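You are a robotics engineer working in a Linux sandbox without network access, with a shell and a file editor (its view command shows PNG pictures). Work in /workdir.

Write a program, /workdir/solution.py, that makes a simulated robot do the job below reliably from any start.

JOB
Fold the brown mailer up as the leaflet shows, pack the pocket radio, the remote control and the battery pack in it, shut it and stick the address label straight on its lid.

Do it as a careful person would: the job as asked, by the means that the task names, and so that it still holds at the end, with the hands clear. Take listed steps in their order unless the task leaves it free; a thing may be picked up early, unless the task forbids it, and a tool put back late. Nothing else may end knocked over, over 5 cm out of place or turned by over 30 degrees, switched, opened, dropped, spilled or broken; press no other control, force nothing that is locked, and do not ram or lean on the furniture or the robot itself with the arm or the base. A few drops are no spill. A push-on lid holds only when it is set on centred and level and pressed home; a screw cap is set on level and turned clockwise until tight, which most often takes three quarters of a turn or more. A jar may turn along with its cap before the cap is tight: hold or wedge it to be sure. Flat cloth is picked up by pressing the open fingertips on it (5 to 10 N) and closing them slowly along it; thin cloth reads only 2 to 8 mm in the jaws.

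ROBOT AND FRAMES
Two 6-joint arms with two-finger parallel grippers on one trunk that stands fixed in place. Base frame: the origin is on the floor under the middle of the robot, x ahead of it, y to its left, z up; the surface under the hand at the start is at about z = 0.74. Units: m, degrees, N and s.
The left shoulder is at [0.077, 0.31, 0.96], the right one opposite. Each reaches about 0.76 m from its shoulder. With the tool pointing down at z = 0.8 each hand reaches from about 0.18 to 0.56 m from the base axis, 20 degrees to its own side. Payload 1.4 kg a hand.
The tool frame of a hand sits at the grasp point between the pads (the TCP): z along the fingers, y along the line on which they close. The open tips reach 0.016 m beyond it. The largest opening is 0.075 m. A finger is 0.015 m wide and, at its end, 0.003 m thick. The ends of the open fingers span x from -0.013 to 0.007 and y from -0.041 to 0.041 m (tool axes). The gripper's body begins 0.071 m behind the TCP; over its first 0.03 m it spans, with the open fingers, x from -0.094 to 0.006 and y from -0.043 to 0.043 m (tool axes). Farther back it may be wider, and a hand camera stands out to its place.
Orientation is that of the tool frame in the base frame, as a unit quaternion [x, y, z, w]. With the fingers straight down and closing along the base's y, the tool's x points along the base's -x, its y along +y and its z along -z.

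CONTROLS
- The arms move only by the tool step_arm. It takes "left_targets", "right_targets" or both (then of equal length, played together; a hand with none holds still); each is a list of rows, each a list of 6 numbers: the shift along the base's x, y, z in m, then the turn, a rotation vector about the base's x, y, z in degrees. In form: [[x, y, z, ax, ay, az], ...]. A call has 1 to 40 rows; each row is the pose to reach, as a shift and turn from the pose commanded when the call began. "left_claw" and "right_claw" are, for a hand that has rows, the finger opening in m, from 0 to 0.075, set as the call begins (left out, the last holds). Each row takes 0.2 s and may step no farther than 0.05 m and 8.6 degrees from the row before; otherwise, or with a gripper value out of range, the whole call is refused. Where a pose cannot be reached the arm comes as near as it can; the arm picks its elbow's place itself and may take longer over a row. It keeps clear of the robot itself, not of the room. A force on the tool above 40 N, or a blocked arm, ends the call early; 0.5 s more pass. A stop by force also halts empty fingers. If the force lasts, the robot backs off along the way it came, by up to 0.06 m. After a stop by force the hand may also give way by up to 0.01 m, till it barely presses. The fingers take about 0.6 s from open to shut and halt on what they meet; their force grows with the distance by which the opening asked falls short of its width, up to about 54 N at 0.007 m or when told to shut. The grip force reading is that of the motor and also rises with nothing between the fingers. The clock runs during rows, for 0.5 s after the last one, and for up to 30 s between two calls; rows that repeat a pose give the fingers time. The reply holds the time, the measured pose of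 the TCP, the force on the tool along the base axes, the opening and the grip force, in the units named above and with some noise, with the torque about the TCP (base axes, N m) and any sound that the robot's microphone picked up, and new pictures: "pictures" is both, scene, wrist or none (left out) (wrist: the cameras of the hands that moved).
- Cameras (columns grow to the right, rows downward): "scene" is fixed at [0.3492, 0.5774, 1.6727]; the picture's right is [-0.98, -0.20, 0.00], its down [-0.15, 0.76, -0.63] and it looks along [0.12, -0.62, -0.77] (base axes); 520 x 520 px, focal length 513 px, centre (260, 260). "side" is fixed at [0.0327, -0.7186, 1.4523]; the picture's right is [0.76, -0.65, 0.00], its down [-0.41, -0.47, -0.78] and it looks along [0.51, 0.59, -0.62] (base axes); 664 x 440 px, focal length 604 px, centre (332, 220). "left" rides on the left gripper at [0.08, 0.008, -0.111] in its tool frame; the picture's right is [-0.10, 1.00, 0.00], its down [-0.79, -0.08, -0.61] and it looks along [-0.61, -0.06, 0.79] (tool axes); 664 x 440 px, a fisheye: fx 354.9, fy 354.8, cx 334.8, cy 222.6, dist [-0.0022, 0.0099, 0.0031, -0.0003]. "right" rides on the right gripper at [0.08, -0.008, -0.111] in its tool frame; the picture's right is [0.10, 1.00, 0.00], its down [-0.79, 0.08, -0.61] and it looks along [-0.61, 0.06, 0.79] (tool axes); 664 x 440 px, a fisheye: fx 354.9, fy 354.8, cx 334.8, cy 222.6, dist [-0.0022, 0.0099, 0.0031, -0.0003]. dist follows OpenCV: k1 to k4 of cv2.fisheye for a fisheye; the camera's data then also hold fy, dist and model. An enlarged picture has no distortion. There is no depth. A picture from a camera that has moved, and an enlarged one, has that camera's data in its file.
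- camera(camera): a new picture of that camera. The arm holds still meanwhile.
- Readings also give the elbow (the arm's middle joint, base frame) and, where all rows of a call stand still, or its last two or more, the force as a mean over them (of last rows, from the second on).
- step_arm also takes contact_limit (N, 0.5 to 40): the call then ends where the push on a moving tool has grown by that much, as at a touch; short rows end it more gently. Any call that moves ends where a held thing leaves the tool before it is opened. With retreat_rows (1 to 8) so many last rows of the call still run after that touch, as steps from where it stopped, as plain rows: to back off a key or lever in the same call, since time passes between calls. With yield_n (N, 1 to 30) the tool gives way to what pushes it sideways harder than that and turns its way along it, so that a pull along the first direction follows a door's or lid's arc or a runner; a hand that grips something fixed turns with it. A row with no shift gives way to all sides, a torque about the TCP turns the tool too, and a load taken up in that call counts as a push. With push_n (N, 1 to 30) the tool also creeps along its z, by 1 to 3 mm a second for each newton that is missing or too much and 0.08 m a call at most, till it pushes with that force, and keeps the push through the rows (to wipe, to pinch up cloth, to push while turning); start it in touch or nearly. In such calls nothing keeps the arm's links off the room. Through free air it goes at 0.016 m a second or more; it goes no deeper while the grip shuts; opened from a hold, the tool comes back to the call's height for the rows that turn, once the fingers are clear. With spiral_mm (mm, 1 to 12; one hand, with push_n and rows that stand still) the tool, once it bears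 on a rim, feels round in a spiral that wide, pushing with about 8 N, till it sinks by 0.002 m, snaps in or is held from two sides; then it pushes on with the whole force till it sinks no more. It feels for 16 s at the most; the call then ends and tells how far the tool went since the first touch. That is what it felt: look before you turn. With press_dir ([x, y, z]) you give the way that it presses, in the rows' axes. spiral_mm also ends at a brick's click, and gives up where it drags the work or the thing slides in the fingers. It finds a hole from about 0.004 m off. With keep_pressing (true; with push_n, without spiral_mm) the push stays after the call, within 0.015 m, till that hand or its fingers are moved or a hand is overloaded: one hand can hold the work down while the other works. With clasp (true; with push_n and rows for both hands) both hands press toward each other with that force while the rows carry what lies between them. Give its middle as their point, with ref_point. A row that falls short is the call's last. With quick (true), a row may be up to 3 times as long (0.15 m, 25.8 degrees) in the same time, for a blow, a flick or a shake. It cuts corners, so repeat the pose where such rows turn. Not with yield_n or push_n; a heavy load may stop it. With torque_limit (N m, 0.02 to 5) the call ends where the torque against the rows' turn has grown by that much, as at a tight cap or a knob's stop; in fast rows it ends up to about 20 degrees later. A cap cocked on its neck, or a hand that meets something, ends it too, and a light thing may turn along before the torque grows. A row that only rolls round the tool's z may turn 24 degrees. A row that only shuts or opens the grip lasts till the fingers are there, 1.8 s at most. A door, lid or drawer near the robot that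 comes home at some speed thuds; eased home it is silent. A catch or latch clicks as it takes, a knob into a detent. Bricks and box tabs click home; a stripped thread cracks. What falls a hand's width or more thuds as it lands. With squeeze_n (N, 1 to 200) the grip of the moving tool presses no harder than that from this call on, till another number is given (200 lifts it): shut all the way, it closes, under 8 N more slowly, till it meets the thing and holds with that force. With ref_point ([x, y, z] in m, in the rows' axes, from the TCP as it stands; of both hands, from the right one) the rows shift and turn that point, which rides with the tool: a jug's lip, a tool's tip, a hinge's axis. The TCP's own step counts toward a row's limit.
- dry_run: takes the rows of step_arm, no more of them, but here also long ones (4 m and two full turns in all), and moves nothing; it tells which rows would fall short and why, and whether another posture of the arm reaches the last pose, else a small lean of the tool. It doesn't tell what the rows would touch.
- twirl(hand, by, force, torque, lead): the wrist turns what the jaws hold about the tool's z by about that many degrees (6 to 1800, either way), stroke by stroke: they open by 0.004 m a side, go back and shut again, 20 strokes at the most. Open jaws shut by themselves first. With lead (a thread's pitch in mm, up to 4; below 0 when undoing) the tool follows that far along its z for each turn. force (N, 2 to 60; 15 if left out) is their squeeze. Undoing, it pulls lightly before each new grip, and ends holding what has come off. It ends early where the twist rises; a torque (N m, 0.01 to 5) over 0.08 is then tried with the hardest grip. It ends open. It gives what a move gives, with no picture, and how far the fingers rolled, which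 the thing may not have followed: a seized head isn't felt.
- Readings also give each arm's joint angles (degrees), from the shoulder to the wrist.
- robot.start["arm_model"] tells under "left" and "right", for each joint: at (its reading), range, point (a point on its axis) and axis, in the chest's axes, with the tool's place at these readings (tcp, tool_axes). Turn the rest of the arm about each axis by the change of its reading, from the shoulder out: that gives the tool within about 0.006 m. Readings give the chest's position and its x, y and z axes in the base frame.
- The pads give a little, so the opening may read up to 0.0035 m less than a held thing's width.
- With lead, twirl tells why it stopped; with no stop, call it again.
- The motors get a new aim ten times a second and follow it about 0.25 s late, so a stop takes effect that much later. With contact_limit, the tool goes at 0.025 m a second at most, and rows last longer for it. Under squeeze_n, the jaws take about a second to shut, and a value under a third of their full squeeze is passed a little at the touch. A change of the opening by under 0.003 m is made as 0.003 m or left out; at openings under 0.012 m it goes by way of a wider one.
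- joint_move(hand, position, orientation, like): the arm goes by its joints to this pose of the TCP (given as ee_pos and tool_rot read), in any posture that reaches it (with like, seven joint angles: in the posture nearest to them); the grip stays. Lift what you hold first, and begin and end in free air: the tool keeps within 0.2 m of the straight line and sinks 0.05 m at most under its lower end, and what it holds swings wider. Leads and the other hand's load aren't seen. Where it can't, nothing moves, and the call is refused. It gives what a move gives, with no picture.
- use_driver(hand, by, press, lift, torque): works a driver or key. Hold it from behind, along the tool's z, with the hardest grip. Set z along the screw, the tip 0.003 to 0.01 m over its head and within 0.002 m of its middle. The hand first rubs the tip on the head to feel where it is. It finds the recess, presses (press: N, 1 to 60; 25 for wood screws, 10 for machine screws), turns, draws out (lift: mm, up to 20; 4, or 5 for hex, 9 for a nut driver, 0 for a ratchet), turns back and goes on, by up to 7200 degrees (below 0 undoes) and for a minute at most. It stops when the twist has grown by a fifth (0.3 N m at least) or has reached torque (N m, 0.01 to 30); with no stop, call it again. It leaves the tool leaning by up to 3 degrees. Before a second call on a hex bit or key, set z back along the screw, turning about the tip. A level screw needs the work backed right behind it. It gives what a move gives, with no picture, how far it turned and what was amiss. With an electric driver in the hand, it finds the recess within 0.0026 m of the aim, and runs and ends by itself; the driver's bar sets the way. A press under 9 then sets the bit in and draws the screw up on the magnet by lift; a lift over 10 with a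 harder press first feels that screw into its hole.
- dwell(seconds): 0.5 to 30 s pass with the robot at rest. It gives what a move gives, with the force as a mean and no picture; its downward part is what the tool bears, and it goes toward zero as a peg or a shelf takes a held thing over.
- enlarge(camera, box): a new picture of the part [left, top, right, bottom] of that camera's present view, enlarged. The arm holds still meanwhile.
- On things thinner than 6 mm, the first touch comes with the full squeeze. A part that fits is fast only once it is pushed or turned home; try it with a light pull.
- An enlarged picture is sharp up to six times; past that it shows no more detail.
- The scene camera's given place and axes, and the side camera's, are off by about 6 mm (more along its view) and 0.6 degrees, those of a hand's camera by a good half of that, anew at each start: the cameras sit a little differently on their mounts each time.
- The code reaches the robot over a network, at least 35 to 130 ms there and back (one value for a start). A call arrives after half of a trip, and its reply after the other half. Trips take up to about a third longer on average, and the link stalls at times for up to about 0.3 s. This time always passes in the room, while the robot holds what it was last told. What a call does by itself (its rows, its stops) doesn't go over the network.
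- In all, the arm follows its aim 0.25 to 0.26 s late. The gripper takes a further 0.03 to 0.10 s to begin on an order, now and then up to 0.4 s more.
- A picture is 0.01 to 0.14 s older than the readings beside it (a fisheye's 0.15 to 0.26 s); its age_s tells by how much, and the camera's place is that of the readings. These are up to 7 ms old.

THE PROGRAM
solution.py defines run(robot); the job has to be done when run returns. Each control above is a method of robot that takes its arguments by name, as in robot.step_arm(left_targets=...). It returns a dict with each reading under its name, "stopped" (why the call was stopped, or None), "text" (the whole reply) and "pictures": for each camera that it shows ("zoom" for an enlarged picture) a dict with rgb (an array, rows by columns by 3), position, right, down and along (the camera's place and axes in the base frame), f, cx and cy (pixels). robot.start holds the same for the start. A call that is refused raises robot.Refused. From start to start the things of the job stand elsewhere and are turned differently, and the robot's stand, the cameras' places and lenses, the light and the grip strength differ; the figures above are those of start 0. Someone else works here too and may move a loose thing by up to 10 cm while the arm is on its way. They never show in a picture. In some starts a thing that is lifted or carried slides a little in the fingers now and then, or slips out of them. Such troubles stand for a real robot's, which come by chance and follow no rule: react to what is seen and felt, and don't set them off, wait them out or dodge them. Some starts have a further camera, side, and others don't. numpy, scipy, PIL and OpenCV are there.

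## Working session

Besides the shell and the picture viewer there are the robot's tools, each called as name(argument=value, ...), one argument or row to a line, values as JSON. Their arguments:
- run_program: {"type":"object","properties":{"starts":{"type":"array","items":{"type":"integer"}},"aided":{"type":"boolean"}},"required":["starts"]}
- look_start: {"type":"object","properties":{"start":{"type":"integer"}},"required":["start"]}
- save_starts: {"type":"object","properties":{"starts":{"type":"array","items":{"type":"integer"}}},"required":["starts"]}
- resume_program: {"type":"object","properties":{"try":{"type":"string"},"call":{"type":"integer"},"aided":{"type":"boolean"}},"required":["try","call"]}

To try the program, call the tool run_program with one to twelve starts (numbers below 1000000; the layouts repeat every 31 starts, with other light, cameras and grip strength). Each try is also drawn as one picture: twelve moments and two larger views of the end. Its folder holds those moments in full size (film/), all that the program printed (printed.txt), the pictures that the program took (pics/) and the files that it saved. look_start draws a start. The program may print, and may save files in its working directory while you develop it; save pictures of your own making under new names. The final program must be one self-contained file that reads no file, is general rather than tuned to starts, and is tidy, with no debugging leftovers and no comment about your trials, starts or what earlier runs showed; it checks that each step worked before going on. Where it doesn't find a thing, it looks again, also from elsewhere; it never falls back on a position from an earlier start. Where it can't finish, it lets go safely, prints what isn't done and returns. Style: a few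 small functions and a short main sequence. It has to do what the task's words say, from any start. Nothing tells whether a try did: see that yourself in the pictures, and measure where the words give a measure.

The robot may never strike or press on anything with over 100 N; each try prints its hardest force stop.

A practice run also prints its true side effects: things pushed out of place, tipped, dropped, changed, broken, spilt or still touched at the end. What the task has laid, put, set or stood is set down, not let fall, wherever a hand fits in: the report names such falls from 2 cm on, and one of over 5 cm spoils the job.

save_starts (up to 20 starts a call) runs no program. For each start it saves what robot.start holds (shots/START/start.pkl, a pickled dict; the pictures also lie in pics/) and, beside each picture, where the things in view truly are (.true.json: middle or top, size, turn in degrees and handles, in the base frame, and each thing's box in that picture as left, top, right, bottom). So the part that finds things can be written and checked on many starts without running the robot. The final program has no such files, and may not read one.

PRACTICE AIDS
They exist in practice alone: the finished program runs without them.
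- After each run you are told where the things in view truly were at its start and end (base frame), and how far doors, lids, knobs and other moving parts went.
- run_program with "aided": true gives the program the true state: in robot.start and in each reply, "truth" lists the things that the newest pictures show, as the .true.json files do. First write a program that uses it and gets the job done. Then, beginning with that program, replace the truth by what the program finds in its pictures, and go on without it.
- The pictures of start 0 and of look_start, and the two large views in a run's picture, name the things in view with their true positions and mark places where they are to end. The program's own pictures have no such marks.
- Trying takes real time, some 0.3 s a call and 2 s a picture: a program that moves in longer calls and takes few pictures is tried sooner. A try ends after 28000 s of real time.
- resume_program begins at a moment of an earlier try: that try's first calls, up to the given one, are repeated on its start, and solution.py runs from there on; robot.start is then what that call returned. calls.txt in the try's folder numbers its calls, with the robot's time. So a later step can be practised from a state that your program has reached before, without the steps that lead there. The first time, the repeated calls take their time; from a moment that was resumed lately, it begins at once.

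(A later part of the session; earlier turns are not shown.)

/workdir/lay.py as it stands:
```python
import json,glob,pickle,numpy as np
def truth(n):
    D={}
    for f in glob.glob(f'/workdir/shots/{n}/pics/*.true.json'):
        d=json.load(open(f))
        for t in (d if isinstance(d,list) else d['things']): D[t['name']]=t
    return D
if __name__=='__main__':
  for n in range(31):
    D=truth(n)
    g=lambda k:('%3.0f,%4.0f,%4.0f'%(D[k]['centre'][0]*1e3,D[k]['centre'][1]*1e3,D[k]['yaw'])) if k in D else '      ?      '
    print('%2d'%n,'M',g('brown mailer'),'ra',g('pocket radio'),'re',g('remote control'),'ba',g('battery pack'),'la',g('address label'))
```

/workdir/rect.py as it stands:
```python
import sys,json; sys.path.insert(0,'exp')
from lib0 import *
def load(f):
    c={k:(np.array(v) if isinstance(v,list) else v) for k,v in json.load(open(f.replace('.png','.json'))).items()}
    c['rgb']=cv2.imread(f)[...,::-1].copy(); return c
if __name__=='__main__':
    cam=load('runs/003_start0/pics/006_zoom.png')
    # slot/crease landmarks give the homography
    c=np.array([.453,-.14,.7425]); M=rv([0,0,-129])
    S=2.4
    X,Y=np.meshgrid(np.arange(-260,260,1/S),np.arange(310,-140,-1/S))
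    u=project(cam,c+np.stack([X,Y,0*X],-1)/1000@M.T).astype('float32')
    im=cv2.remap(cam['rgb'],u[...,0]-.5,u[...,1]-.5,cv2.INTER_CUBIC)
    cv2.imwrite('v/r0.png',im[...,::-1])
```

```bash
cd /workdir && cat cal2.py && cat exp/s1.py && python3 lay.py
```

```text
from rect import *
exec(open('exp/model.py').read())
from scipy.optimize import least_squares
O=pickle.load(open('O.pkl','rb'))
P0,N0=flat_outline()
def torques(q):
    s=lambda a:np.sin(np.radians(a)); pit=q[1]+q[2]+q[3]; c5=s(q[4])
    t5=-np.cos(np.radians(q[4]))*np.cos(np.radians(pit))*.1
    t4=s(pit)*(.07+.1*c5); t3=t4+s(q[1]+q[2]-13.76)*.45; t2=t3+s(q[1])*.75
    return np.array([0,t2,t3,t4,t5,0])
def run(h,mode,sub=None):
    Oh=[o for o in O if o['h']==h]
    def pose(x,o):
        q=o['q']+x[:6]
        if 'f' in mode: q=q+x[15:21]*torques(o['q'])
        if 'b' in mode: q=q+x[21:27]*np.tanh((o['q']-o['qc'])/.2)
        if 'g' in mode: q=q+x[27:33]*np.tanh(torques(o['q'])/.02)
        if 's' in mode: q=q+x[33:39]*(o['q']-[40,40,80,40,90,0])/100
        return fk(h,q)
    def f(x,Os):
        out=[]
        M=rv([0,0,-82+x[14]]); P=P0@M.T+[.376+x[12]/1e3,-.081+x[13]/1e3,.7413]
        for o in Os:
            p,R=pose(x,o); C=R@rv(x[9:12])@o['mount'][1]
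            cam=dict(o['cam'],position=p+R@(o['mount'][0]+x[6:9]/1e3),right=C[:,0],down=C[:,1],along=C[:,2])
            out.append((project(cam,P[o['ok']][::6])-o['uv'][o['ok']][::6]).ravel())
        return out
    sig=np.r_[[3]*6,[3]*3,[.4]*3,.5,.5,.4,[2]*24]
    Os=Oh if sub is None else Oh[:sub]
    x=least_squares(lambda x:np.r_[np.concatenate(f(x,Os))*.3,x/sig],np.zeros(39),loss='soft_l1').x
    e=[]
    for o in Oh:
        p,R=pose(x,o); C=R@rv(x[9:12])@o['mount'][1]; cp=p+R@(o['mount'][0]+x[6:9]/1e3)
        # tcp seen in the blank's frame: by model and by the picture
        M=rv([0,0,-82+x[14]]); a=M.T@(p-[.376+x[12]/1e3,-.081+x[13]/1e3,.7413])
        loc=C.T@(p-cp); C0=np.c_[o['cam']['right'],o['cam']['down'],o['cam']['along']]
        w=o['cam']['position']+C0@loc
        w=Rot.from_rotvec(o['x'][:3]).as_matrix().T@(w-o['p']-o['x'][3:])+o['p']
        e.append((rv([0,0,-82]).T@(w-[.376,-.081,.7413])-a)*1e3)
    e=np.array(e)
    print(h,mode,sub,'px',np.round(np.sqrt(np.mean(np.concatenate(f(x,Oh))**2)),2),'tcp rms',np.round(np.sqrt((e**2).mean(0)),1),'max',np.round(abs(e).max(0),1))
    print('    dq',np.round(x[:6],2),'mount',np.round(x[6:12],1),np.round(x[12:15],1),*[ (m,np.round(x[15+6*'fbgs'.index(m):][:6],2)) for m in mode])
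for h in HANDS:
    for m in ['','f','fb','fg','fs']: run(h,m)
    run(h,'',5)
def drag(b,c,yaw):
    W=b.W; HL=dict(z=tilt(20,50)); HR=dict(z=tilt(20,130))
    b.go(left=[W((-120,0,120),**HL)],right=[W((120,0,120),**HR)],left_claw=0,right_claw=0)
    b.go(left=[W((-120,0,15),**HL)],right=[W((120,0,15),**HR)])
    b.go(left=[W((-120,0,2),**HL),W((-120,0,2),F=(0,0,-6),**HL)],right=[W((120,0,2),**HR),W((120,0,2),F=(0,0,-6),**HR)],step=.005)
    b.c=np.array([*c,.74]); b.M=rv([0,0,yaw])
    b.go(left=[W((-120,0,2),F=(0,0,-6),**HL)],right=[W((120,0,2),F=(0,0,-6),**HR)],step=.006,hold=1); b.show('left'); b.show('right')
    b.go(left=[W((-120,0,2),**HL),W((-120,0,100),**HL)],right=[W((120,0,2),**HR),W((120,0,100),**HR)])
    b.locate()
def press(b,h,pos,N=20,**H):
    x,y,z=pos
    b.go(**{h:[b.W((x,y,110),**H),b.W((x,y,z+12),**H)],h+'_claw':0})
    b.go(**{h:[b.W(pos,**H),b.W(pos,F=(0,0,-N),**H)]},step=.005)
def ori(roll,pitch,y):
    """box-frame axes: start straight down with closing axis y, pitch about y's line, then lean along it"""
    R=frame((0,0,-1),y); R=R@rv([roll,0,0])@rv([0,pitch,0]); return dict(z=R[:,2],y=R[:,1])
def peek(b,h,tag='',box=(230,150,430,300),f=(0,0,0)):
    r=b.r.enlarge(camera=h,box=list(box)); o=''
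    for t in r.get('truth',[]):
        if 'now' in t and abs(t['now'])>.6: o+=' %s=%.0f'%(''.join(w[:1] if w in('left','right') else w[:2] for w in t['name'].split()[2:]),t['now'])
    p,R=b.pose(h); print(tag,'tip',np.round(b.M.T@((p-b.c)*1e3+R@f),1),'rot',np.round(Rot.from_matrix(b.M.T@R@b.aim[h][1].T@b.M).as_rotvec(degrees=True),1),'F',np.round(b.M.T@b.last[h+'_ft_force']),o)

def tip(b,h,f=(0,0,0)):
    p,R=b.pose(h); return b.M.T@((p-b.c)*1e3+R@f)
def angles(b,cam,box=(130,50,530,350)):
    r=b.r.enlarge(camera=cam,box=list(box))
    return ' '.join('%s=%.0f'%(''.join(w[:1] if w in('left','right') else w[:2] for w in t['name'].split()[2:]),t['now']) for t in r.get('truth',[]) if 'now' in t and abs(t['now'])>.6)
def hold(b,h,xy,N=12,**H):
    x,y=xy
    b.go(**{h:[b.W((x,y,110),**H),b.W((x,y,18),**H)],h+'_claw':0})
    b.go(**{h:[b.W((x,y,1),**H)]},step=.005); z=tip(b,h)[2]
    b.go(**{h:[b.W((x,y,z),F=(0,0,-N),**H)]}); print('hold',np.round(tip(b,h),1),np.round(b.M.T@b.last[h+'_ft_force']))
def pinch_roll(b,h,hinge,out,L,pitch,sy,N=20,sq=14,top=36,gap=3,share=.5,see=True):
    W=b.W; out=np.array([*out,0.]); ax=np.cross(out,[0,0,1]); f=np.array([0,-sy*37.5,0])
    def H(t,f=f): R=rv(ax*t)@frame((0,0,-1),out*sy)@rv([0,pitch,0]); return dict(z=R[:,2],y=R[:,1],f=f)
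    p=np.array([*hinge,0.])+out*(L+gap-75); up=np.array([0,0,1.]); T=-ax*N*share*.075
    b.go(**{h:[W(p+up*50,**H(-2)),W(p+up*16,**H(-2))],h+'_claw':.075})
    b.go(**{h:[W(p+up*2,**H(-2))]},step=.005); z=tip(b,h,f)[2]; p=p+up*z
    b.go(**{h:[W(p,F=(0,0,-N),T=T,**H(-2))]}); o=[round(tip(b,h,f)[2],1),round(tip(b,h,-f)[2],1)]
    r=b.go(**{h:[W(p,F=(0,0,-N),T=T,**H(-2,f*.95))]*2,h+'_claw':(L-14)/1e3},squeeze_n=sq,hold=3); op=r[h+'_opening']*1e3; g=f*op/75; o+=[op]
    p=tip(b,h,g); t0=-2
    for t in sorted({10,top}):
        r=b.go(**{h:[W(p,F=(0,0,-N),T=ax*0,**H(t0,g))]*(t0<0)+[W(p,F=(0,0,-N),T=ax*.2,**H(u,g)) for u in np.linspace(t0,t,int(abs(t-t0)/2)+1)]},step=.004); t0=t
        ok=r[h+'_opening']*1e3>L-10; o+=[t,r[h+'_opening']*1e3,angles(b,h,(180,120,480,330)) if see else '']
        if not ok: break
    b.go(**{h:[W(p,**H(t,g))],h+'_claw':.075},hold=2)
    b.go(**{h:[W(p+up*25+out*10,**H(t,g)),W(p+up*60+out*10,**H(t/3,g))]}); print((pitch,N,sq,share),*o); return ok
def regrip(b,h,hinge,out,pitch,sy,th,top,N=18,sq=12):
    """wall rests at th; inner finger on the base, roll again"""
    W=b.W; out=np.array([*out,0.]); ax=np.cross(out,[0,0,1]); f=np.array([0,-sy*37.5,0]); up=np.array([0,0,1.])
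    def H(t,f=f): R=rv(ax*t)@frame((0,0,-1),out*sy)@rv([0,pitch,0]); return dict(z=R[:,2],y=R[:,1],f=f)
    p=np.array([*hinge,0.])-out*(75-67.5*cd(th)-7)
    b.go(**{h:[W(p+up*70,**H(2)),W(p+up*16,**H(2))],h+'_claw':.075})
    b.go(**{h:[W(p+up*2,**H(2))]},step=.005); p=p+up*tip(b,h,f)[2]
    b.go(**{h:[W(p,F=(0,0,-N),**H(2))]})
    r=b.go(**{h:[W(p,F=(0,0,-N),**H(2,f*.9))]*2,h+'_claw':.05},squeeze_n=sq,hold=3); op=r[h+'_opening']*1e3; g=f*op/75; print('regrip',op,angles(b,h))
    p=tip(b,h,g)
    r=b.go(**{h:[W(p,F=(0,0,-N),T=ax*.25,**H(u,g)) for u in np.linspace(2,top,int(top/3)+1)]},step=.006); print('  ',r[h+'_opening'],angles(b,h))
    b.go(**{h:[W(p,**H(top,g))],h+'_claw':.075},hold=2)
    b.go(**{h:[W(p+up*30+out*5,**H(top/2,g)),W(p+up*70,**H(0,g))]}); print('  rest',angles(b,h))
def rise(b,h,hinge,out,L,pitch,sy,th,end=84,u=6,sq=25,N=4):
    """wall rests at th: outer pad on its edge, close while following the arc"""
    W=b.W; out=np.array([*out,0.]); ax=np.cross(out,[0,0,1]); up=np.array([0,0,1.]); c=np.array([*hinge,1.3])
    R=rv(-ax*u)@frame((0,0,-1),out*sy)@rv([0,pitch,0]); back=rv(-ax*u)@up; inw=rv(-ax*u)@-out
    low=2+6*abs(sd(pitch)); ov=L*sd(th)+1.3-low
    w=lambda t:max(3,ov/np.tan(np.radians(t+u))+3)
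    P=lambda t,g,w_:W(c+L*(out*cd(t)+up*sd(t))-back*ov+inw*(w_/2-g),z=R[:,2],y=R[:,1],F=(0,0,-N*(t>th)))
    w0=min(75,w(th)+12); p,Q,F=P(th,5,w0)
    b.go(**{h:[(p+[0,0,.06],Q,F),(p+[0,0,.015],Q,F)],h+'_claw':w0/1e3}); b.go(**{h:[(p,Q,F)]},step=.005); print('rise',round(ov),round(w0),np.round(tip(b,h,(0,sy*w0/2,0))),angles(b,h))
    r=b.go(**{h:[P(th,0,w(th))],h+'_claw':0},squeeze_n=sq,hold=3); print('  ',r[h+'_opening'],np.round(tip(b,h)),angles(b,h))
    for T in np.array_split(np.arange(th+4,end+1,4),4):
        r=b.go(**{h:[P(t,0,w(t)) for t in T]},step=.006); print('  ',T[-1],r[h+'_opening'],np.round(tip(b,h)),np.round(b.M.T@r[h+'_ft_force']),angles(b,h))
    return R
def overbend(b,h,hinge,out,pitch,sy,th,top,r=18,u=10,N=6):
    W=b.W; out=np.array([*out,0.]); ax=np.cross(out,[0,0,1]); up=np.array([0,0,1.]); c=np.array([*hinge,1.3])
    def P(t,r=r,F=0,T=0,d=0): R=rv(ax*(t-90))@frame((0,0,-1),out*sy)@rv([0,pitch,0]); return W(c+r*(out*cd(t)+up*sd(t))+out*d,z=R[:,2],y=R[:,1],F=(0,0,-F),T=ax*T)
    t0=90-u; d=67.5*sd(t0-th)/2
    b.go(**{h:[P(t0,75,d=d),P(t0,d=d)],h+'_claw':.07},step=.015)
    r_=b.go(**{h:[P(t0,d=d/2),P(t0),P(t0,F=N)],h+'_claw':0},squeeze_n=60,hold=3); print('over',r_[h+'_opening'],np.round(tip(b,h)),angles(b,h))
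    r_=b.go(**{h:[P(t,F=N,T=.3) for t in np.linspace(t0,top,12)]}); print('  ',r_[h+'_opening'],np.round(tip(b,h)),angles(b,h))
    b.go(**{h:[P(t) for t in np.linspace(top,top-36,7)]}); b.go(**{h:[P(top-36)],h+'_claw':.04},hold=2); b.go(**{h:[P(top-36,90)]},step=.015); print('  rest',angles(b,h))
 0 M 453,-140,-129 ra 407, 209, -94 re 486, 251, -89 ba 594, 232, -75 la 534,-466, -98
 1 M 327,  22, -88 ra 295, 326, -97 re 406, 359, -92 ba 472, 336, -71 la 389,-352, -75
 2 M 409,-117, -87 ra 410, 188, -93 re 496, 210, -99 ba 588, 146,-115 la 504,-500, -99
 3 M 389, -14, -63 ra 342, 296,-126 re 447, 323, -91 ba 548, 296, -84 la 487,-308, -94
 4 M 308,-177, -99 ra 282, 183, -70 re 381, 214, -89 ba 452, 145, -79 la 397,-510, -84
 5 M 434, -62, -76 ra 390, 290,-102 re 479, 273, -97 ba 564, 252,-100 la 522,-347,-117
 6 M 429,-142, -69 ra 387, 153,-112 re 477, 200, -95 ba 549, 162, -62 la 479,-516, -94
 7 M 378,-108,-119 ra 345, 229, -86 re 434, 238, -83 ba 544, 210,-120 la 442,-450, -83
 8 M 412,   6, -97 ra 314, 320, -84 re 417, 363, -92 ba 484, 338, -85 la 462,-326, -75
 9 M 421,-152,-131 ra 346, 181, -77 re 424, 210, -97 ba 535, 143,-104 la 469,-514, -72
10 M 421, -69,-112 ra 367, 249, -88 re 514, 334,-117 ba 559, 215, -98 la 522,-373,-107
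11 M 466, -55,-100 ra 404, 333, -87 re 490, 340, -94 ba 570, 271, -62 la 532,-379, -61
12 M 339,-135, -74 ra 257, 160, -88 re 415, 179, -83 ba 474, 138, -89 la 444,-490, -90
13 M 459, -84, -93 ra 377, 274,-111 re 483, 279, -72 ba 561, 243,-101 la 548,-413,-102
14 M 376, -81, -82 ra 334, 216, -82 re 462, 275,-116 ba 545, 192, -96 la 449,-428, -71
15 M 368,-130,-109 ra 334, 198, -84 re 427, 250,-108 ba 528, 233, -71 la 479,-481, -86
16 M 378, -42, -68 ra 282, 334, -78 re 401, 322,-119 ba 492, 337, -84 la 406,-369, -66
17 M 458, -55, -73 ra 422, 284, -88 re 549, 278,-101 ba 624, 289, -94 la 551,-448, -58
18 M 362,-121,-125 ra 299, 159, -99 re 402, 204, -61 ba 488, 151, -96 la 411,-520, -94
19 M 333,  57, -61 ra 277, 386, -74 re 372, 427, -88 ba 490, 335, -67 la 385,-313, -82
20 M 478,  22, -96 ra 449, 329, -86 re 535, 375, -94 ba 599, 262,-115 la 592,-301,-103
21 M 374,-118, -71 ra 354, 218, -90 re 426, 280, -96 ba 515, 176, -67 la 429,-439, -69
22 M 308, -44, -83 ra 282, 286, -60 re 394, 275, -70 ba 492, 228,-122 la 442,-397, -57
23 M 301,-111, -71 ra 288, 216, -76 re 412, 271, -91 ba 483, 208, -53 la 428,-467, -94
24 M 317, -11,-109 ra 273, 306, -81 re 365, 380, -86 ba 452, 289,-108 la 383,-373, -63
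25 M 397,  40, -98 ra 418, 331, -92 re 498, 332, -75 ba 587, 335,-108 la 505,-324,-126
26 M 391,   7, -97 ra 257, 347,-107 re 347, 388, -81 ba 497, 361, -68 la 422,-282,-114
27 M 314,  35,-102 ra 297, 339,-110 re 382, 385, -90 ba 446, 337, -91 la 393,-326, -84
28 M 309,-168,-108 ra 304, 187, -80 re 382, 184, -93 ba 452, 171,-108 la 458,-490, -64
29 M 378, -37,-105 ra 325, 247,-113 re 417, 302, -98 ba 500, 260, -63 la 434,-381, -72
30 M 420,-148, -92 ra 349, 184, -79 re 433, 194, -79 ba 517, 112, -52 la 435,-468, -90
```

```bash
cd /workdir && cat exp/s2.py && cat exp/e11.py exp/e19.py exp/e25.py
```

```text
UP=np.array([0,0,1.])
class Wall:
    def __init__(s,b,h,hinge,out,L,pitch,sy,K=.41):
        s.b,s.h,s.L,s.pitch,s.sy,s.K=b,h,L,pitch,sy,K; s.out=np.array([*out,0.]); s.ax=np.cross(s.out,UP); s.c=np.array([*hinge,1.3]); s.o='left' if h=='right' else 'right'
    def d(s,t): return s.out*cd(t)+UP*sd(t)
    def n(s,t): return s.out*sd(t)-UP*cd(t)
    def M(s,t): return s.K*np.radians(.42*t+9.3)
    def H(s,rho,pitch=None): R=rv(s.ax*rho)@frame((0,0,-1),s.out*s.sy)@rv([0,s.pitch if pitch is None else pitch,0]); return dict(z=R[:,2],y=R[:,1])
    def rise(s,th,u=15,end=75):
        b,h,L,c,d,n=s.b,s.h,s.L,s.c,s.d,s.n; W=b.W
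        ov=(L*sd(th)+1.3-6-6*abs(sd(s.pitch)))/cd(u); w=lambda t:max(3,ov/np.tan(np.radians(t+u))+3)
        P=lambda t,g,w_:W(c+L*d(t)-d(90-u)*ov-n(90-u)*(w_/2-g),F=(0,0,-3*(t>th)),**s.H(-u))
        w0=min(75,w(th)+18); p,Q,F=P(th,9,w0); bk=b.M@d(90-u)
        b.go(**{h:[(p+bk*.025+[0,0,.03],Q,F),(p+bk*.02,Q,F)],h+'_claw':w0/1e3}); b.go(**{h:[(p,Q,F)]},step=.005)
        r=b.go(**{h:[P(th,0,w(th))],h+'_claw':0},squeeze_n=25,hold=3)
        r=b.go(**{h:[P(t,0,w(t)) for t in np.arange(th+4,50,4)]},step=.006); print('rise',r[h+'_opening'],np.round(tip(b,h)),angles(b,h))
        r=b.go(**{h:[P(t,0,w(t)) for t in np.arange(52,end+1,4)],h+'_claw':0},squeeze_n=200,step=.006,hold=2); print('  ',r[h+'_opening'],np.round(tip(b,h)),angles(b,h))
        s.r=min(L-8,(tip(b,h)[2]-1.3)/sd(end))
    def push(s,t0,top=170,rr=52,pitch=None,w=34,k0=1):
        b,h,L,c,d,n,o=s.b,s.h,s.L,s.c,s.d,s.n,s.o; W=b.W; f=(0,s.sy*w/2,0)
        push=lambda t:-n(t)*s.M(t)/(rr/1e3)
        O=lambda t,rho,k=1:W(c+rr*d(t)+n(t)*(1.3+max(0,(L-rr)*sd(90+rho-t))),f=f,F=push(t)*k,**s.H(rho,pitch))
        p,Q,F=b.aim[o]; A=lambda t,k=1:(p,Q,F+np.r_[b.M@(-push(t)*k*[1,1,0]*.6),0,0,0])
        r=b.go(**{h:[O(t0,0)],o:[A(t0)],h+'_claw':w/1e3},hold=1); print('open',np.round(tip(b,h,f)),angles(b,h))
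        for T in (np.arange(t0+5,121,6),np.arange(122,top+1,6)):
            r=b.go(**{h:[O(t,0) for t in T],o:[A(t) for t in T]},hold=1); print(T[-1],np.round(tip(b,h,f)),np.round(tip(b,o)),np.round(r[h+'_ft_force']),angles(b,h))
        T=np.linspace(top,76,16); k=lambda t:max(0,(t-88)/(top-88))
        r=b.go(**{h:[O(t,0,k(t)) for t in T],o:[A(t,k(t)) for t in T]})
        b.go(**{h:[W(c+rr*d(76)+UP*50,f=f,**s.H(0,pitch))]}); print('rest',angles(b,h))
def unhold(b,h,dz=.06):
    p,Q,F=b.aim[h]; b.go(**{h:[(p,Q,F*0),(p+[0,0,dz],Q,F*0)]})
def grab_front(b,h,X=45,th=81,to=88,r=32,pitch=-35,N=6):
    s=-1 if h=='left' else 1; w=Wall(b,h,(s*X,-54),(0,-1),67.5,pitch,s); W=b.W
    P=lambda t,r,F=0:W(w.c+r*w.d(t),F=(0,0,-F),**w.H(t-90))
    b.go(**{h:[P(th,105),P(th,r)],h+'_claw':.035},step=.02); b.go(**{h:[P(th,r)],h+'_claw':0},squeeze_n=200,hold=3)
    r_=b.go(**{h:[P(to,r,N)]},hold=1); print('grab',r_[h+'_opening'],np.round(tip(b,h)),angles(b,h)); return w
def front_ear(b,h,th,e0,gaps,z=34,pitch=-35):
    s=-1 if h=='left' else 1; w=Wall(b,h,(s*95,-54),(0,-1),67.5,pitch,s); W=b.W; H=w.H(th-90); X=np.array([s,0,0.]); I=-w.n(th)
    def P(x,y,op,z=z): return W(w.c+w.d(th)*z+X*x+I*y,f=(0,-s*op/2,0),**H)
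    arc=lambda e:(30*cd(e)+13*sd(e),30*sd(e)-9*cd(e))
    b.go(**{h:[P(*arc(e0-30),60,100),P(*arc(e0-30),60)],h+'_claw':.06})
    b.go(**{h:[P(*arc(e),60) for e in np.arange(e0-15,121,15)]+[P(-16,30,60)]},step=.012); print('ear',np.round(tip(b,h)),angles(b,h))
    for g in gaps:
        r=b.go(**{h:[P(-16,g-2,g)],h+'_claw':g/1e3},hold=3,squeeze_n=25); print(' ',g,r[h+'_opening'],angles(b,h))
        b.go(**{h:[P(-16,30,60),P(16,34,60)],h+'_claw':.06},step=.012,hold=1); print('  rest',angles(b,h))
        if g!=gaps[-1]: b.go(**{h:[P(-16,30,60)]},step=.012)
    b.go(**{h:[P(16,34,60,100)]})
def ear_push(b,h,sy,th,e0,e1,z=34,pitch=-35,rr=30):
    s=-1 if h=='left' else 1; w=Wall(b,h,(s*95,sy*54),(0,sy),67.5,pitch,-s*sy); W=b.W; H=w.H(th-90); X=np.array([s,0,0.]); I=-w.n(th)
    arc=lambda e:(rr*cd(e)+13*sd(e),rr*sd(e)-9*cd(e))
    P=lambda e,z=z,F=0:W(w.c+w.d(th)*z+X*arc(e)[0]+I*arc(e)[1],F=F*(I*cd(e)-X*sd(e)),**H)
    b.go(**{h:[P(e0-30,100),P(e0-30)],h+'_claw':0})
    b.go(**{h:[P(e,F=2) for e in np.linspace(e0-15,e1,12)]},step=.012,hold=1); print('ear',np.round(tip(b,h)),angles(b,h))
    b.go(**{h:[P(e) for e in np.linspace(e1,65,6)]+[P(60,100)]},step=.012); print('  rest',angles(b,h))
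def side_wall(b,h,pitch=-20,Y=0,rr=43,lift=50,sq=8):
    s=-1 if h=='left' else 1; o='left' if h=='right' else 'right'; W=b.W
    def H(lean): R=rv([0,s*lean,0])@frame((0,0,-1),(-1,0,0))@rv([0,pitch,0]); return dict(z=R[:,2],y=R[:,1])
    def P(x,z,lean,w=0,F=(0,0)): return W((s*x,Y,z),f=(0,s*w/2,0),F=(s*F[0],0,F[1]),**H(lean))
    d=lambda t:np.array([cd(t),sd(t)]); n=lambda t:np.array([sd(t),-cd(t)])
    pt=lambda a,be:np.array([98.3,1.3])+68*d(a)+6.8*d(a+be/2)+rr*d(a+be)+n(a+be)*2
    p,Q,F=b.aim[o]; b.go(**{o:[(p+[0,0,lift/1e3],Q,F*0)],h:[P(275,110,20),P(265,40,40)],h+'_claw':0})
    b.go(**{h:[P(245,14,40),P(218,14,40)]},step=.015); print('under',np.round(tip(b,h)),angles(b,h))
    b.go(**{o:[(p,Q,F*0),(p,Q,F)],h:[P(*pt(10,0),40),P(*pt(20,4),40)]},step=.01); print('hook',np.round(tip(b,h)),angles(b,h))
    b.go(**{h:[P(*pt(a,be),40-a/6,F=-1.5*n(a+be)) for a,be in ((30,8),(40,12),(50,17),(60,22),(70,28),(80,35),(88,45))]},step=.015); print('up',np.round(tip(b,h)),angles(b,h))
    b.go(**{h:[P(*pt(88,45),25,70,F=-1.5*n(133))],h+'_claw':.07},step=.012,hold=1)
    b.go(**{h:[P(*pt(90,be),25,70,F=-2*n(80+be)) for be in (55,65,75,85,95,105)]},step=.012); print('over',np.round(tip(b,h,(0,s*35,0))),angles(b,h))
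    for B in ((110,120,130),(140,150,160),(170,180,180)):
        way=[]
        for be in B:
            x,z=pt(90,be); lean=min(25,.35*(180-be)); way.append(P(x,z,lean,(99.6-x)/cd(lean),F=(0,-3)))
        r=b.go(**{h:way,h+'_claw':0},squeeze_n=sq,step=.006,hold=2); print(B[-1],r[h+'_opening'],np.round(tip(b,h)),angles(b,h))
    r=b.go(**{h:way[-1:],h+'_claw':0},squeeze_n=40,hold=4); print('sq',r[h+'_opening'],np.round(tip(b,h)),angles(b,h))
    b.go(**{h:[P(95,pt(90,180)[1],0)],h+'_claw':.04},hold=2); b.go(**{h:[P(95,110,0)]}); print('rest',angles(b,h))
def allang(b,tag=''):
    D={}
    for c in ('side','scene'):
        for t in zoom(b,c,b.P(0,40,40),.2).get('truth',[]):
            if 'now' in t and abs(t['now'])>1.5: D[''.join(w[:1] if w in('left','right') else w[:2] for w in t['name'].split()[2:])]=round(t['now'])
            elif t['name']=='brown mailer': D['M']=(*map(int,np.round(b.M.T@(t['centre']-b.c)*1e3)),t['yaw'],t['tilt'])
    print(tag,' '.join(f'{k}={v}' for k,v in D.items()))
def back_ear(b,h,th,top=143,rr=37,z=27,wait=8):
    s=-1 if h=='left' else 1; d=np.array([0,cd(th),sd(th)]); I=np.array([0,-sd(th),cd(th)]); X=np.array([s,0,0.])
    def P(e,off=6,r=rr,F=0,up=0):
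        be=np.interp(e,[0,40,80,110,140],[175,165,135,118,108]); n=I*cd(e)-X*sd(e)
        return b.W(np.array([s*95,54,1.3+up])+d*z+(X*cd(e)+I*sd(e))*r-n*off,z=tilt(55,90+s*(be-90)),y=(-1,0,0),F=F*n)
    b.go(**{h:[P(0,20,110,up=60),P(0,20,85,up=10),P(0,20)],h+'_claw':0}); print('behind',np.round(tip(b,h)),angles(b,h))
    b.go(**{h:[P(e,F=2.5) for e in range(0,81,10)]},step=.012); print('ear',np.round(tip(b,h)),angles(b,h))
    b.go(**{h:[P(e,4,F=4) for e in np.linspace(90,top,6)]},step=.012,hold=wait); print('ear',np.round(tip(b,h)),angles(b,h)); allang(b)
    b.go(**{h:[P(e) for e in np.linspace(top,65,6)]+[P(60,20,60,up=30)]},step=.012); allang(b,'rest')
def sw(b,cam,side):
    r=b.r.enlarge(camera=cam,box=[60,20,600,400]); D={t['name'][13:]:t['now'] for t in r.get('truth',[]) if 'now' in t}
    A=[D.get(k) for k in (side+' outer wall',side+' wall top',side+' inner wall',side+' front ear',side+' back ear','front wall','back wall')]
    if None in A[:3]: return A
    o,t,i=np.cumsum(A[:3]); return A,round(98.3+68*cd(o)+6.8*cd(t)+69.3*cd(i),1).item(),round(1.3+68*sd(o)+6.8*sd(t)+69.3*sd(i),1).item()
def side_wall(b,h,pitch=-25,Y=0,rr=43,lift=60,sq=8):
    s=-1 if h=='left' else 1; o='left' if h=='right' else 'right'; W=b.W
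    def H(lean): R=rv([0,s*lean,0])@frame((0,0,-1),(-1,0,0))@rv([0,pitch,0]); return dict(z=R[:,2],y=R[:,1])
    def P(x,z,lean,w=0,F=(0,0)): return W((s*x,Y,z),f=(0,s*w/2,0),F=(s*F[0],0,F[1]),**H(lean))
    d=lambda t:np.array([cd(t),sd(t)]); n=lambda t:np.array([sd(t),-cd(t)])
    pt=lambda a,be:np.array([98.3,1.3])+68*d(a)+6.8*d(a+be/2)+rr*d(a+be)+n(a+be)*2
    p,Q,F=b.aim[o]; b.go(**{o:[(p+[0,0,lift/1e3],Q,F*0)],h:[P(275,110,30),P(275,50,45)],h+'_claw':0}); allang(b,'lifted')
    b.go(**{h:[P(250,28,45),P(212,28,45)]},step=.015); print('under',np.round(tip(b,h)),*sw(b,h,h))
    b.go(**{o:[(p,Q,F*0),(p,Q,F)],h:[P(*pt(14,0),45),P(*pt(20,4),42)]},step=.01); print('hook',np.round(tip(b,h)),*sw(b,h,h))
    b.go(**{h:[P(*pt(a,be),40-a/6,F=-1.5*n(a+be)) for a,be in ((30,8),(40,12),(50,17),(60,22),(70,28),(80,35),(88,45))]},step=.015); print('up',np.round(tip(b,h)),*sw(b,h,h))
    b.go(**{h:[P(*pt(88,45),25,70,F=-1.5*n(133))],h+'_claw':.07},step=.012,hold=1)
    b.go(**{h:[P(*pt(90,be),25,70,F=-2*n(80+be)) for be in (55,65,75,85,95,105)]},step=.012); print('over',np.round(tip(b,h,(0,s*35,0))),*sw(b,h,h))
    for B in ((110,120,130),(140,150,160),(170,180,180)):
        way=[]
        for be in B:
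            x,z=pt(90,be); lean=min(25,.35*(180-be)); way.append(P(x,z,lean,(99.6-x)/cd(lean),F=(0,-3)))
        r=b.go(**{h:way,h+'_claw':0},squeeze_n=sq,step=.006,hold=2); print(B[-1],r[h+'_opening'],np.round(tip(b,h)),*sw(b,h,h))
    return P
def side_wall(b,h,G,pitch=-28,Y=-15,lift=55,sq=8):
    s=-1 if h=='left' else 1; o='left' if h=='right' else 'right'; W=b.W
    def H(lean): R=rv([0,s*lean,0])@frame((0,0,-1),(-1,0,0))@rv([0,pitch,0]); return dict(z=R[:,2],y=R[:,1])
    def P(x,z,lean,w=0,F=(0,0),Y=Y): return W((s*x,Y,z),f=(0,s*w/2,0),F=(s*F[0],0,F[1]),**H(lean))
    show=lambda tag,w=0:print(tag,b.last[h+'_opening'],np.round(tip(b,h,(0,s*w/2,0))),*sw(b,h,h))
    p,Q,F=G(74,8); b.go(**{o:[(p,Q,F*0),(p+[0,0,lift/1e3],Q,F*0)],h:[P(275,110,30),P(270,50,50,Y=-32)],h+'_claw':0})
    b.go(**{h:[P(250,25,50,Y=-32),P(215,18,50,Y=-32)]},step=.015); show('under')
    b.go(**{o:[(p,Q,F*0),(p,Q,F)],h:[P(213,32,50,Y=-25),P(205,55,50)]},step=.01); show('hook')
    b.go(**{h:[P(182,85,50),P(140,92,50,F=(-1.5,0))]},step=.015); show('65')
    b.go(**{h:[P(102,92,50,F=(-2,0))]},step=.012); show('90')
    b.go(**{h:[P(102,92,50,70,F=(-2,0))],o:[G(90,10)],h+'_claw':.07},step=.012,hold=1); show('open',70)
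    b.go(**{h:[P(101,38,50,-70,F=(-4,0))]},step=.012); show('in',70)
    b.go(**{h:[P(101,35,l,-70,F=(-2,-2)) for l in (40,30,20)]},step=.012); show('turn',70)
    r=b.go(**{h:[P(101,z,l,-w,F=(0,-3)) for z,l,w in ((34,15,55),(32,10,40),(30,5,25),(28,0,10))],h+'_claw':0},squeeze_n=sq,step=.005,hold=3); show('shut')
    return P
def SP(b,h,pitch=-28,Y=-15):
    s=-1 if h=='left' else 1
    def P(x,z,lean,w=0,F=(0,0),Y=Y):
        R=rv([0,s*lean,0])@frame((0,0,-1),(-1,0,0))@rv([0,pitch,0]); return b.W((s*x,Y,z),f=(0,s*w/2,0),F=(s*F[0],0,F[1]),z=R[:,2],y=R[:,1])
    return P,lambda tag,w=0:print(tag,b.last[h+'_opening'],np.round(tip(b,h,(0,s*w/2,0))),*sw(b,h,h))
def outer_up(b,h,G,lift=50):
    o='left' if h=='right' else 'right'; P,show=SP(b,h)
    p,Q,F=G(83,8); b.go(**{o:[(p,Q,F*0),(p+[0,0,lift/1e3],Q,F*0)],h:[P(275,120,30),P(270,55,50,Y=-25)],h+'_claw':0})
    b.go(**{h:[P(250,27,50,Y=-25),P(215,20,50,Y=-25)]},step=.015); show('under')
    b.go(**{o:[(p,Q,F*0),(p,Q,F)],h:[P(213,32,50,Y=-20),P(205,55,50)]},step=.01)
    b.go(**{h:[P(182,85,50),P(140,92,50,F=(-1.5,0)),P(100,85,50,F=(-2,0))]},step=.015,hold=12); show('90')
    b.go(**{h:[P(140,90,50),P(190,70,50),P(235,110,45),P(220,170,35)]},step=.02); show('rest')
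def holder(b,h,X,r=30,pitch=-35):
    s=-1 if h=='left' else 1; w=Wall(b,h,(X,-54),(0,-1),67.5,pitch,s)
    return lambda t,F:b.W(w.c+r*w.d(t),F=(0,0,-F),T=w.ax*w.K*np.radians(t-87),**w.H(t-90))
def letgo(b,h,up=.08,w=.03):
    p,Q,F=b.aim[h]; b.go(**{h:[(p,Q,F*0)],h+'_claw':w},hold=2); b.go(**{h:[(p+[0,0,up],Q,F*0)]})
def ear_holder(b,h,a=33,hh=38):
    s=-1 if h=='left' else 1
    def E(th,F=0,out=0,X=97):
        d=np.array([0,cd(th),sd(th)]); I=np.array([0,-sd(th),cd(th)]); R=frame((0,0,-1),(-1,0,0))@rv([0,39-th,0])
        return b.W(np.array([s*X,54,1.3])+d*hh+I*a-R[:,2]*out,z=R[:,2],y=R[:,1],F=(0,0,-F))
    return E
def roll(b,h,mid=None,sq=8):
    P,show=SP(b,h)
    b.go(**{h:[P(235,165,35),P(250,100,45),P(240,55,50),P(195,50,50),P(180,85,50)],h+'_claw':0})
    b.go(**{h:[P(140,95,50,F=(-1.5,0)),P(102,105,50,F=(-2,0))]},step=.012); show('90')
    b.go(**{h:[P(102,105,50,70,F=(-2,0))],h+'_claw':.07},**(mid or {}),step=.012,hold=1); show('open',70)
    def A(be,F=2):
        x,z=92+45*cd(90+be),70+45*sd(90+be); l=np.interp(be,[50,90,120,150,180],[50,35,22,10,0]); x=min(x,89); w=min(70,(100-x)/cd(l)); return P(x,z,l,w,F=(-F*cd(be),-F*sd(be)-1))
    b.go(**{h:[P(80,104,50,70,F=(-2,0)),A(55)]},step=.012); show('in',70)
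    b.go(**{h:[A(70),A(85),A(100)],h+'_claw':.06},step=.012); show('turn',60)
    for B in ((110,120,130),(140,150,160),(170,180,180)):
        r=b.go(**{h:[A(x,0) for x in B],h+'_claw':0},squeeze_n=sq,step=.006,hold=2); show(B[-1])
    return P,show
FROM='026'
def allang(b,tag=''):
    D={}
    for c in ('side','scene'):
        for t in zoom(b,c,b.P(0,40,40),.2).get('truth',[]):
            if 'now' in t and abs(t['now'])>1.5: D[''.join(w[:1] if w in('left','right') else w[:2] for w in t['name'].split()[2:])]=round(t['now'])
            elif t['name']=='brown mailer': D['M']=(*map(int,np.round(b.M.T@(t['centre']-b.c)*1e3)),t['yaw'],t['tilt'])
    print(tag,' '.join(f'{k}={v}' for k,v in D.items()))
def run(robot):
    b=start14(robot); W=b.W; b.locate(); h='right'; o='left'; X=60
    w=Wall(b,h,(X,-54),(0,-1),67.5,-20,1); w.rise(17); b.locate()
    r0=w.r
    b.go(right=[W(w.c+r0*w.d(t),F=(0,0,-5),T=w.ax*.25,**w.H(t-90+4)) for t in (80,85,90)],hold=15); allang(b,'held')
    b.go(right=[W(w.c+r0*w.d(t),**w.H(-15)) for t in (80,70,60,50)]); p,Q,F=b.aim[h]
    b.go(right=[(p,Q,F)],right_claw=.05,hold=1); b.go(right=[(p+[0,0,.04],Q,F)]); b.locate(); allang(b,'rest')
    w.pitch=-30; w.rise(44); b.locate(); allang(b)
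    if b.last['right_opening']<.001: return
    t=tip(b,h); X=t[0]; r=min(45,t[2]/sd(75))
    def P(be,Fd=0,Fy=0):
        al=75+.29*be; hp=np.array([X,54-108*cd(be),1.3+108*sd(be)]); F=np.array([0,Fy,-Fd])
        return W(hp+r*w.d(al),F=F,T=np.cross(-r*w.d(al)/1e3,F),**w.H(al-90))
    b.go(right=[P(10),P(20)],step=.01)
    b.M=rv([0,0,-103]); b.c=np.array([.37,-.1,.74])-b.M[:,1]*.054; b.go(right=[P(20)],step=.01,hold=1); allang(b,'drag')
    hold(b,o,(-50,130),16,z=tilt(42,0),y=(0,1,0))
    Fd=lambda be:np.interp(be,[20,75,125,145],[0,12,12,10]); Fy=lambda be:np.interp(be,[20,45,75,90,120,145],[2,7,6,4,0,-1])
    b.go(right=[P(be,Fd(be),Fy(be)) for be in range(25,91,5)],hold=1); print(np.round(tip(b,h))); allang(b,'90')
    p,Q,F=b.aim[o]; b.go(left=[(p,Q,F*0),(p+[0,0,.04],Q,F*0),(b.P(-190,130,190),Q,F*0)])
    b.go(right=[P(be,Fd(be),Fy(be)) for be in range(95,121,5)],hold=1); print(np.round(tip(b,h))); allang(b,'120')
    b.go(right=[P(be,Fd(be),Fy(be)) for be in range(125,146,5)],hold=10); print(np.round(tip(b,h)),b.last['right_ft_force']); allang(b,'145')
    b.go(right=[P(be,Fd(be)*(be-80)/65) for be in range(140,79,-5)]+[P(be) for be in range(75,-1,-5)],hold=1); allang(b,'back')
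FROM='044'
def run(robot):
    b=start14(robot); W=b.W; b.locate(); h='right'; o='left'; X=60
    w=Wall(b,h,(X,-54),(0,-1),67.5,-30,1)
    t=tip(b,h); X=t[0]; r=t[2]/sd(75); ex=0; Y=54
    al=lambda be:np.interp(be,[0,10,50,90,145],[82,86,102,106,114])
    def P(be,k=1,dn=None):
        hp=np.array([X,Y,1.3])+106*w.d(be); Ft=np.interp(be,[0,50,90,145],[1,3,5.5,6.5])+ex; Fa=np.interp(be,[5,20,50,145],[0,6,9,9])
        F=k*(-Fa*w.d(be)-Ft*w.n(be)) if dn is None else np.array([0,0,-dn*k])
        return W(hp+r*w.d(al(be)),F=F,T=np.cross(-r*w.d(al(be))/1e3,F),**w.H(al(be)-90))
    def beta():
        p,R=b.pose(h); z=b.M.T@R[:,2]; a=np.degrees(np.arctan2(-z[2],z[1])); q=tip(b,h)-r*w.d(a)-[0,Y,1.3]
        return np.degrees(np.arctan2(q[2],-q[1])),np.hypot(q[1],q[2]),a
    b.go(right=[P(6,0)],step=.01)
    b.M=rv([0,0,-97]); b.c=np.array([.375,-.075,.74])-b.M[:,1]*.054; b.go(right=[P(6,0)],step=.01,hold=1)
    hold(b,o,(-50,155),18,z=tilt(42,8),y=(0,1,0)); y0=tip(b,o)[1]; t0=6
    for be in (20,35,50,65,80,95,105,112):
        b.go(right=[P(x) for x in np.linspace(t0,be,4)[1:]]); t0=be; Y=54+tip(b,o)[1]-y0; m,rad,a=beta(); ex=np.clip(ex+.4*(be-m),-4,8); print(be,round(m),round(ex,1),end='; ')
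    b.go(right=[P(112)],hold=15); allang(b,'top'); ex=0
    b.go(right=[P(be,max(0,(be-50)/70)) for be in range(105,44,-5)]); unhold(b,o,.05)
    b.go(left=[W((-150,140,110),z=tilt(42,8),y=(0,1,0)),W((-220,40,130),z=tilt(42,8),y=(0,1,0))]); b.c+=[.04,0,0]
    b.go(right=[P(be,0) for be in range(40,-1,-5)]); b.M=rv([0,0,-92]); b.c=np.array([.385,-.075,.74]); b.go(right=[W(w.c+r*w.d(80),F=(0,0,-5),**w.H(-10))],step=.01,hold=1); allang(b,'back'); b.locate()
    w=Wall(b,h,(tip(b,h)[0],-54),(0,-1),67.5,-30,1)
    hold(b,o,(-55,28),18,z=tilt(42,0),y=(0,1,0))
    w.push(80,pitch=-35); allang(b); b.locate(); print(b.c,b.M[:2,0])
FROM='056'
def run(robot):
    b=start14(robot); W=b.W; h='right'; p,Q,F=b.aim[h]
    for k in (5,10,14,18,22):
        r=b.go(right=[(p,Q,F+[0,0,-k,0,0,0])],hold=4); print(k,np.round(tip(b,h,(0,17,0))),np.round(r['right_ft_force']),angles(b,h))
        if r['right_ft_force'][2]>33 or r['stopped']: break
    b.go(right=[b.aim[h]],hold=12); print(angles(b,h))
    w=Wall(b,h,(63,-54),(0,-1),67.5,-35,1); f=(0,17,0)
    b.go(right=[W(w.c+52*w.d(t)+w.n(t)*(1.3+max(0,15*sd(90-t))),f=f,F=-w.n(t)*max(0,t-88)/7,**w.H(0)) for t in np.linspace(165,76,16)]); b.go(right=[W(w.c+52*w.d(76)+UP*50,f=f,**w.H(0))]); allang(b)
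```

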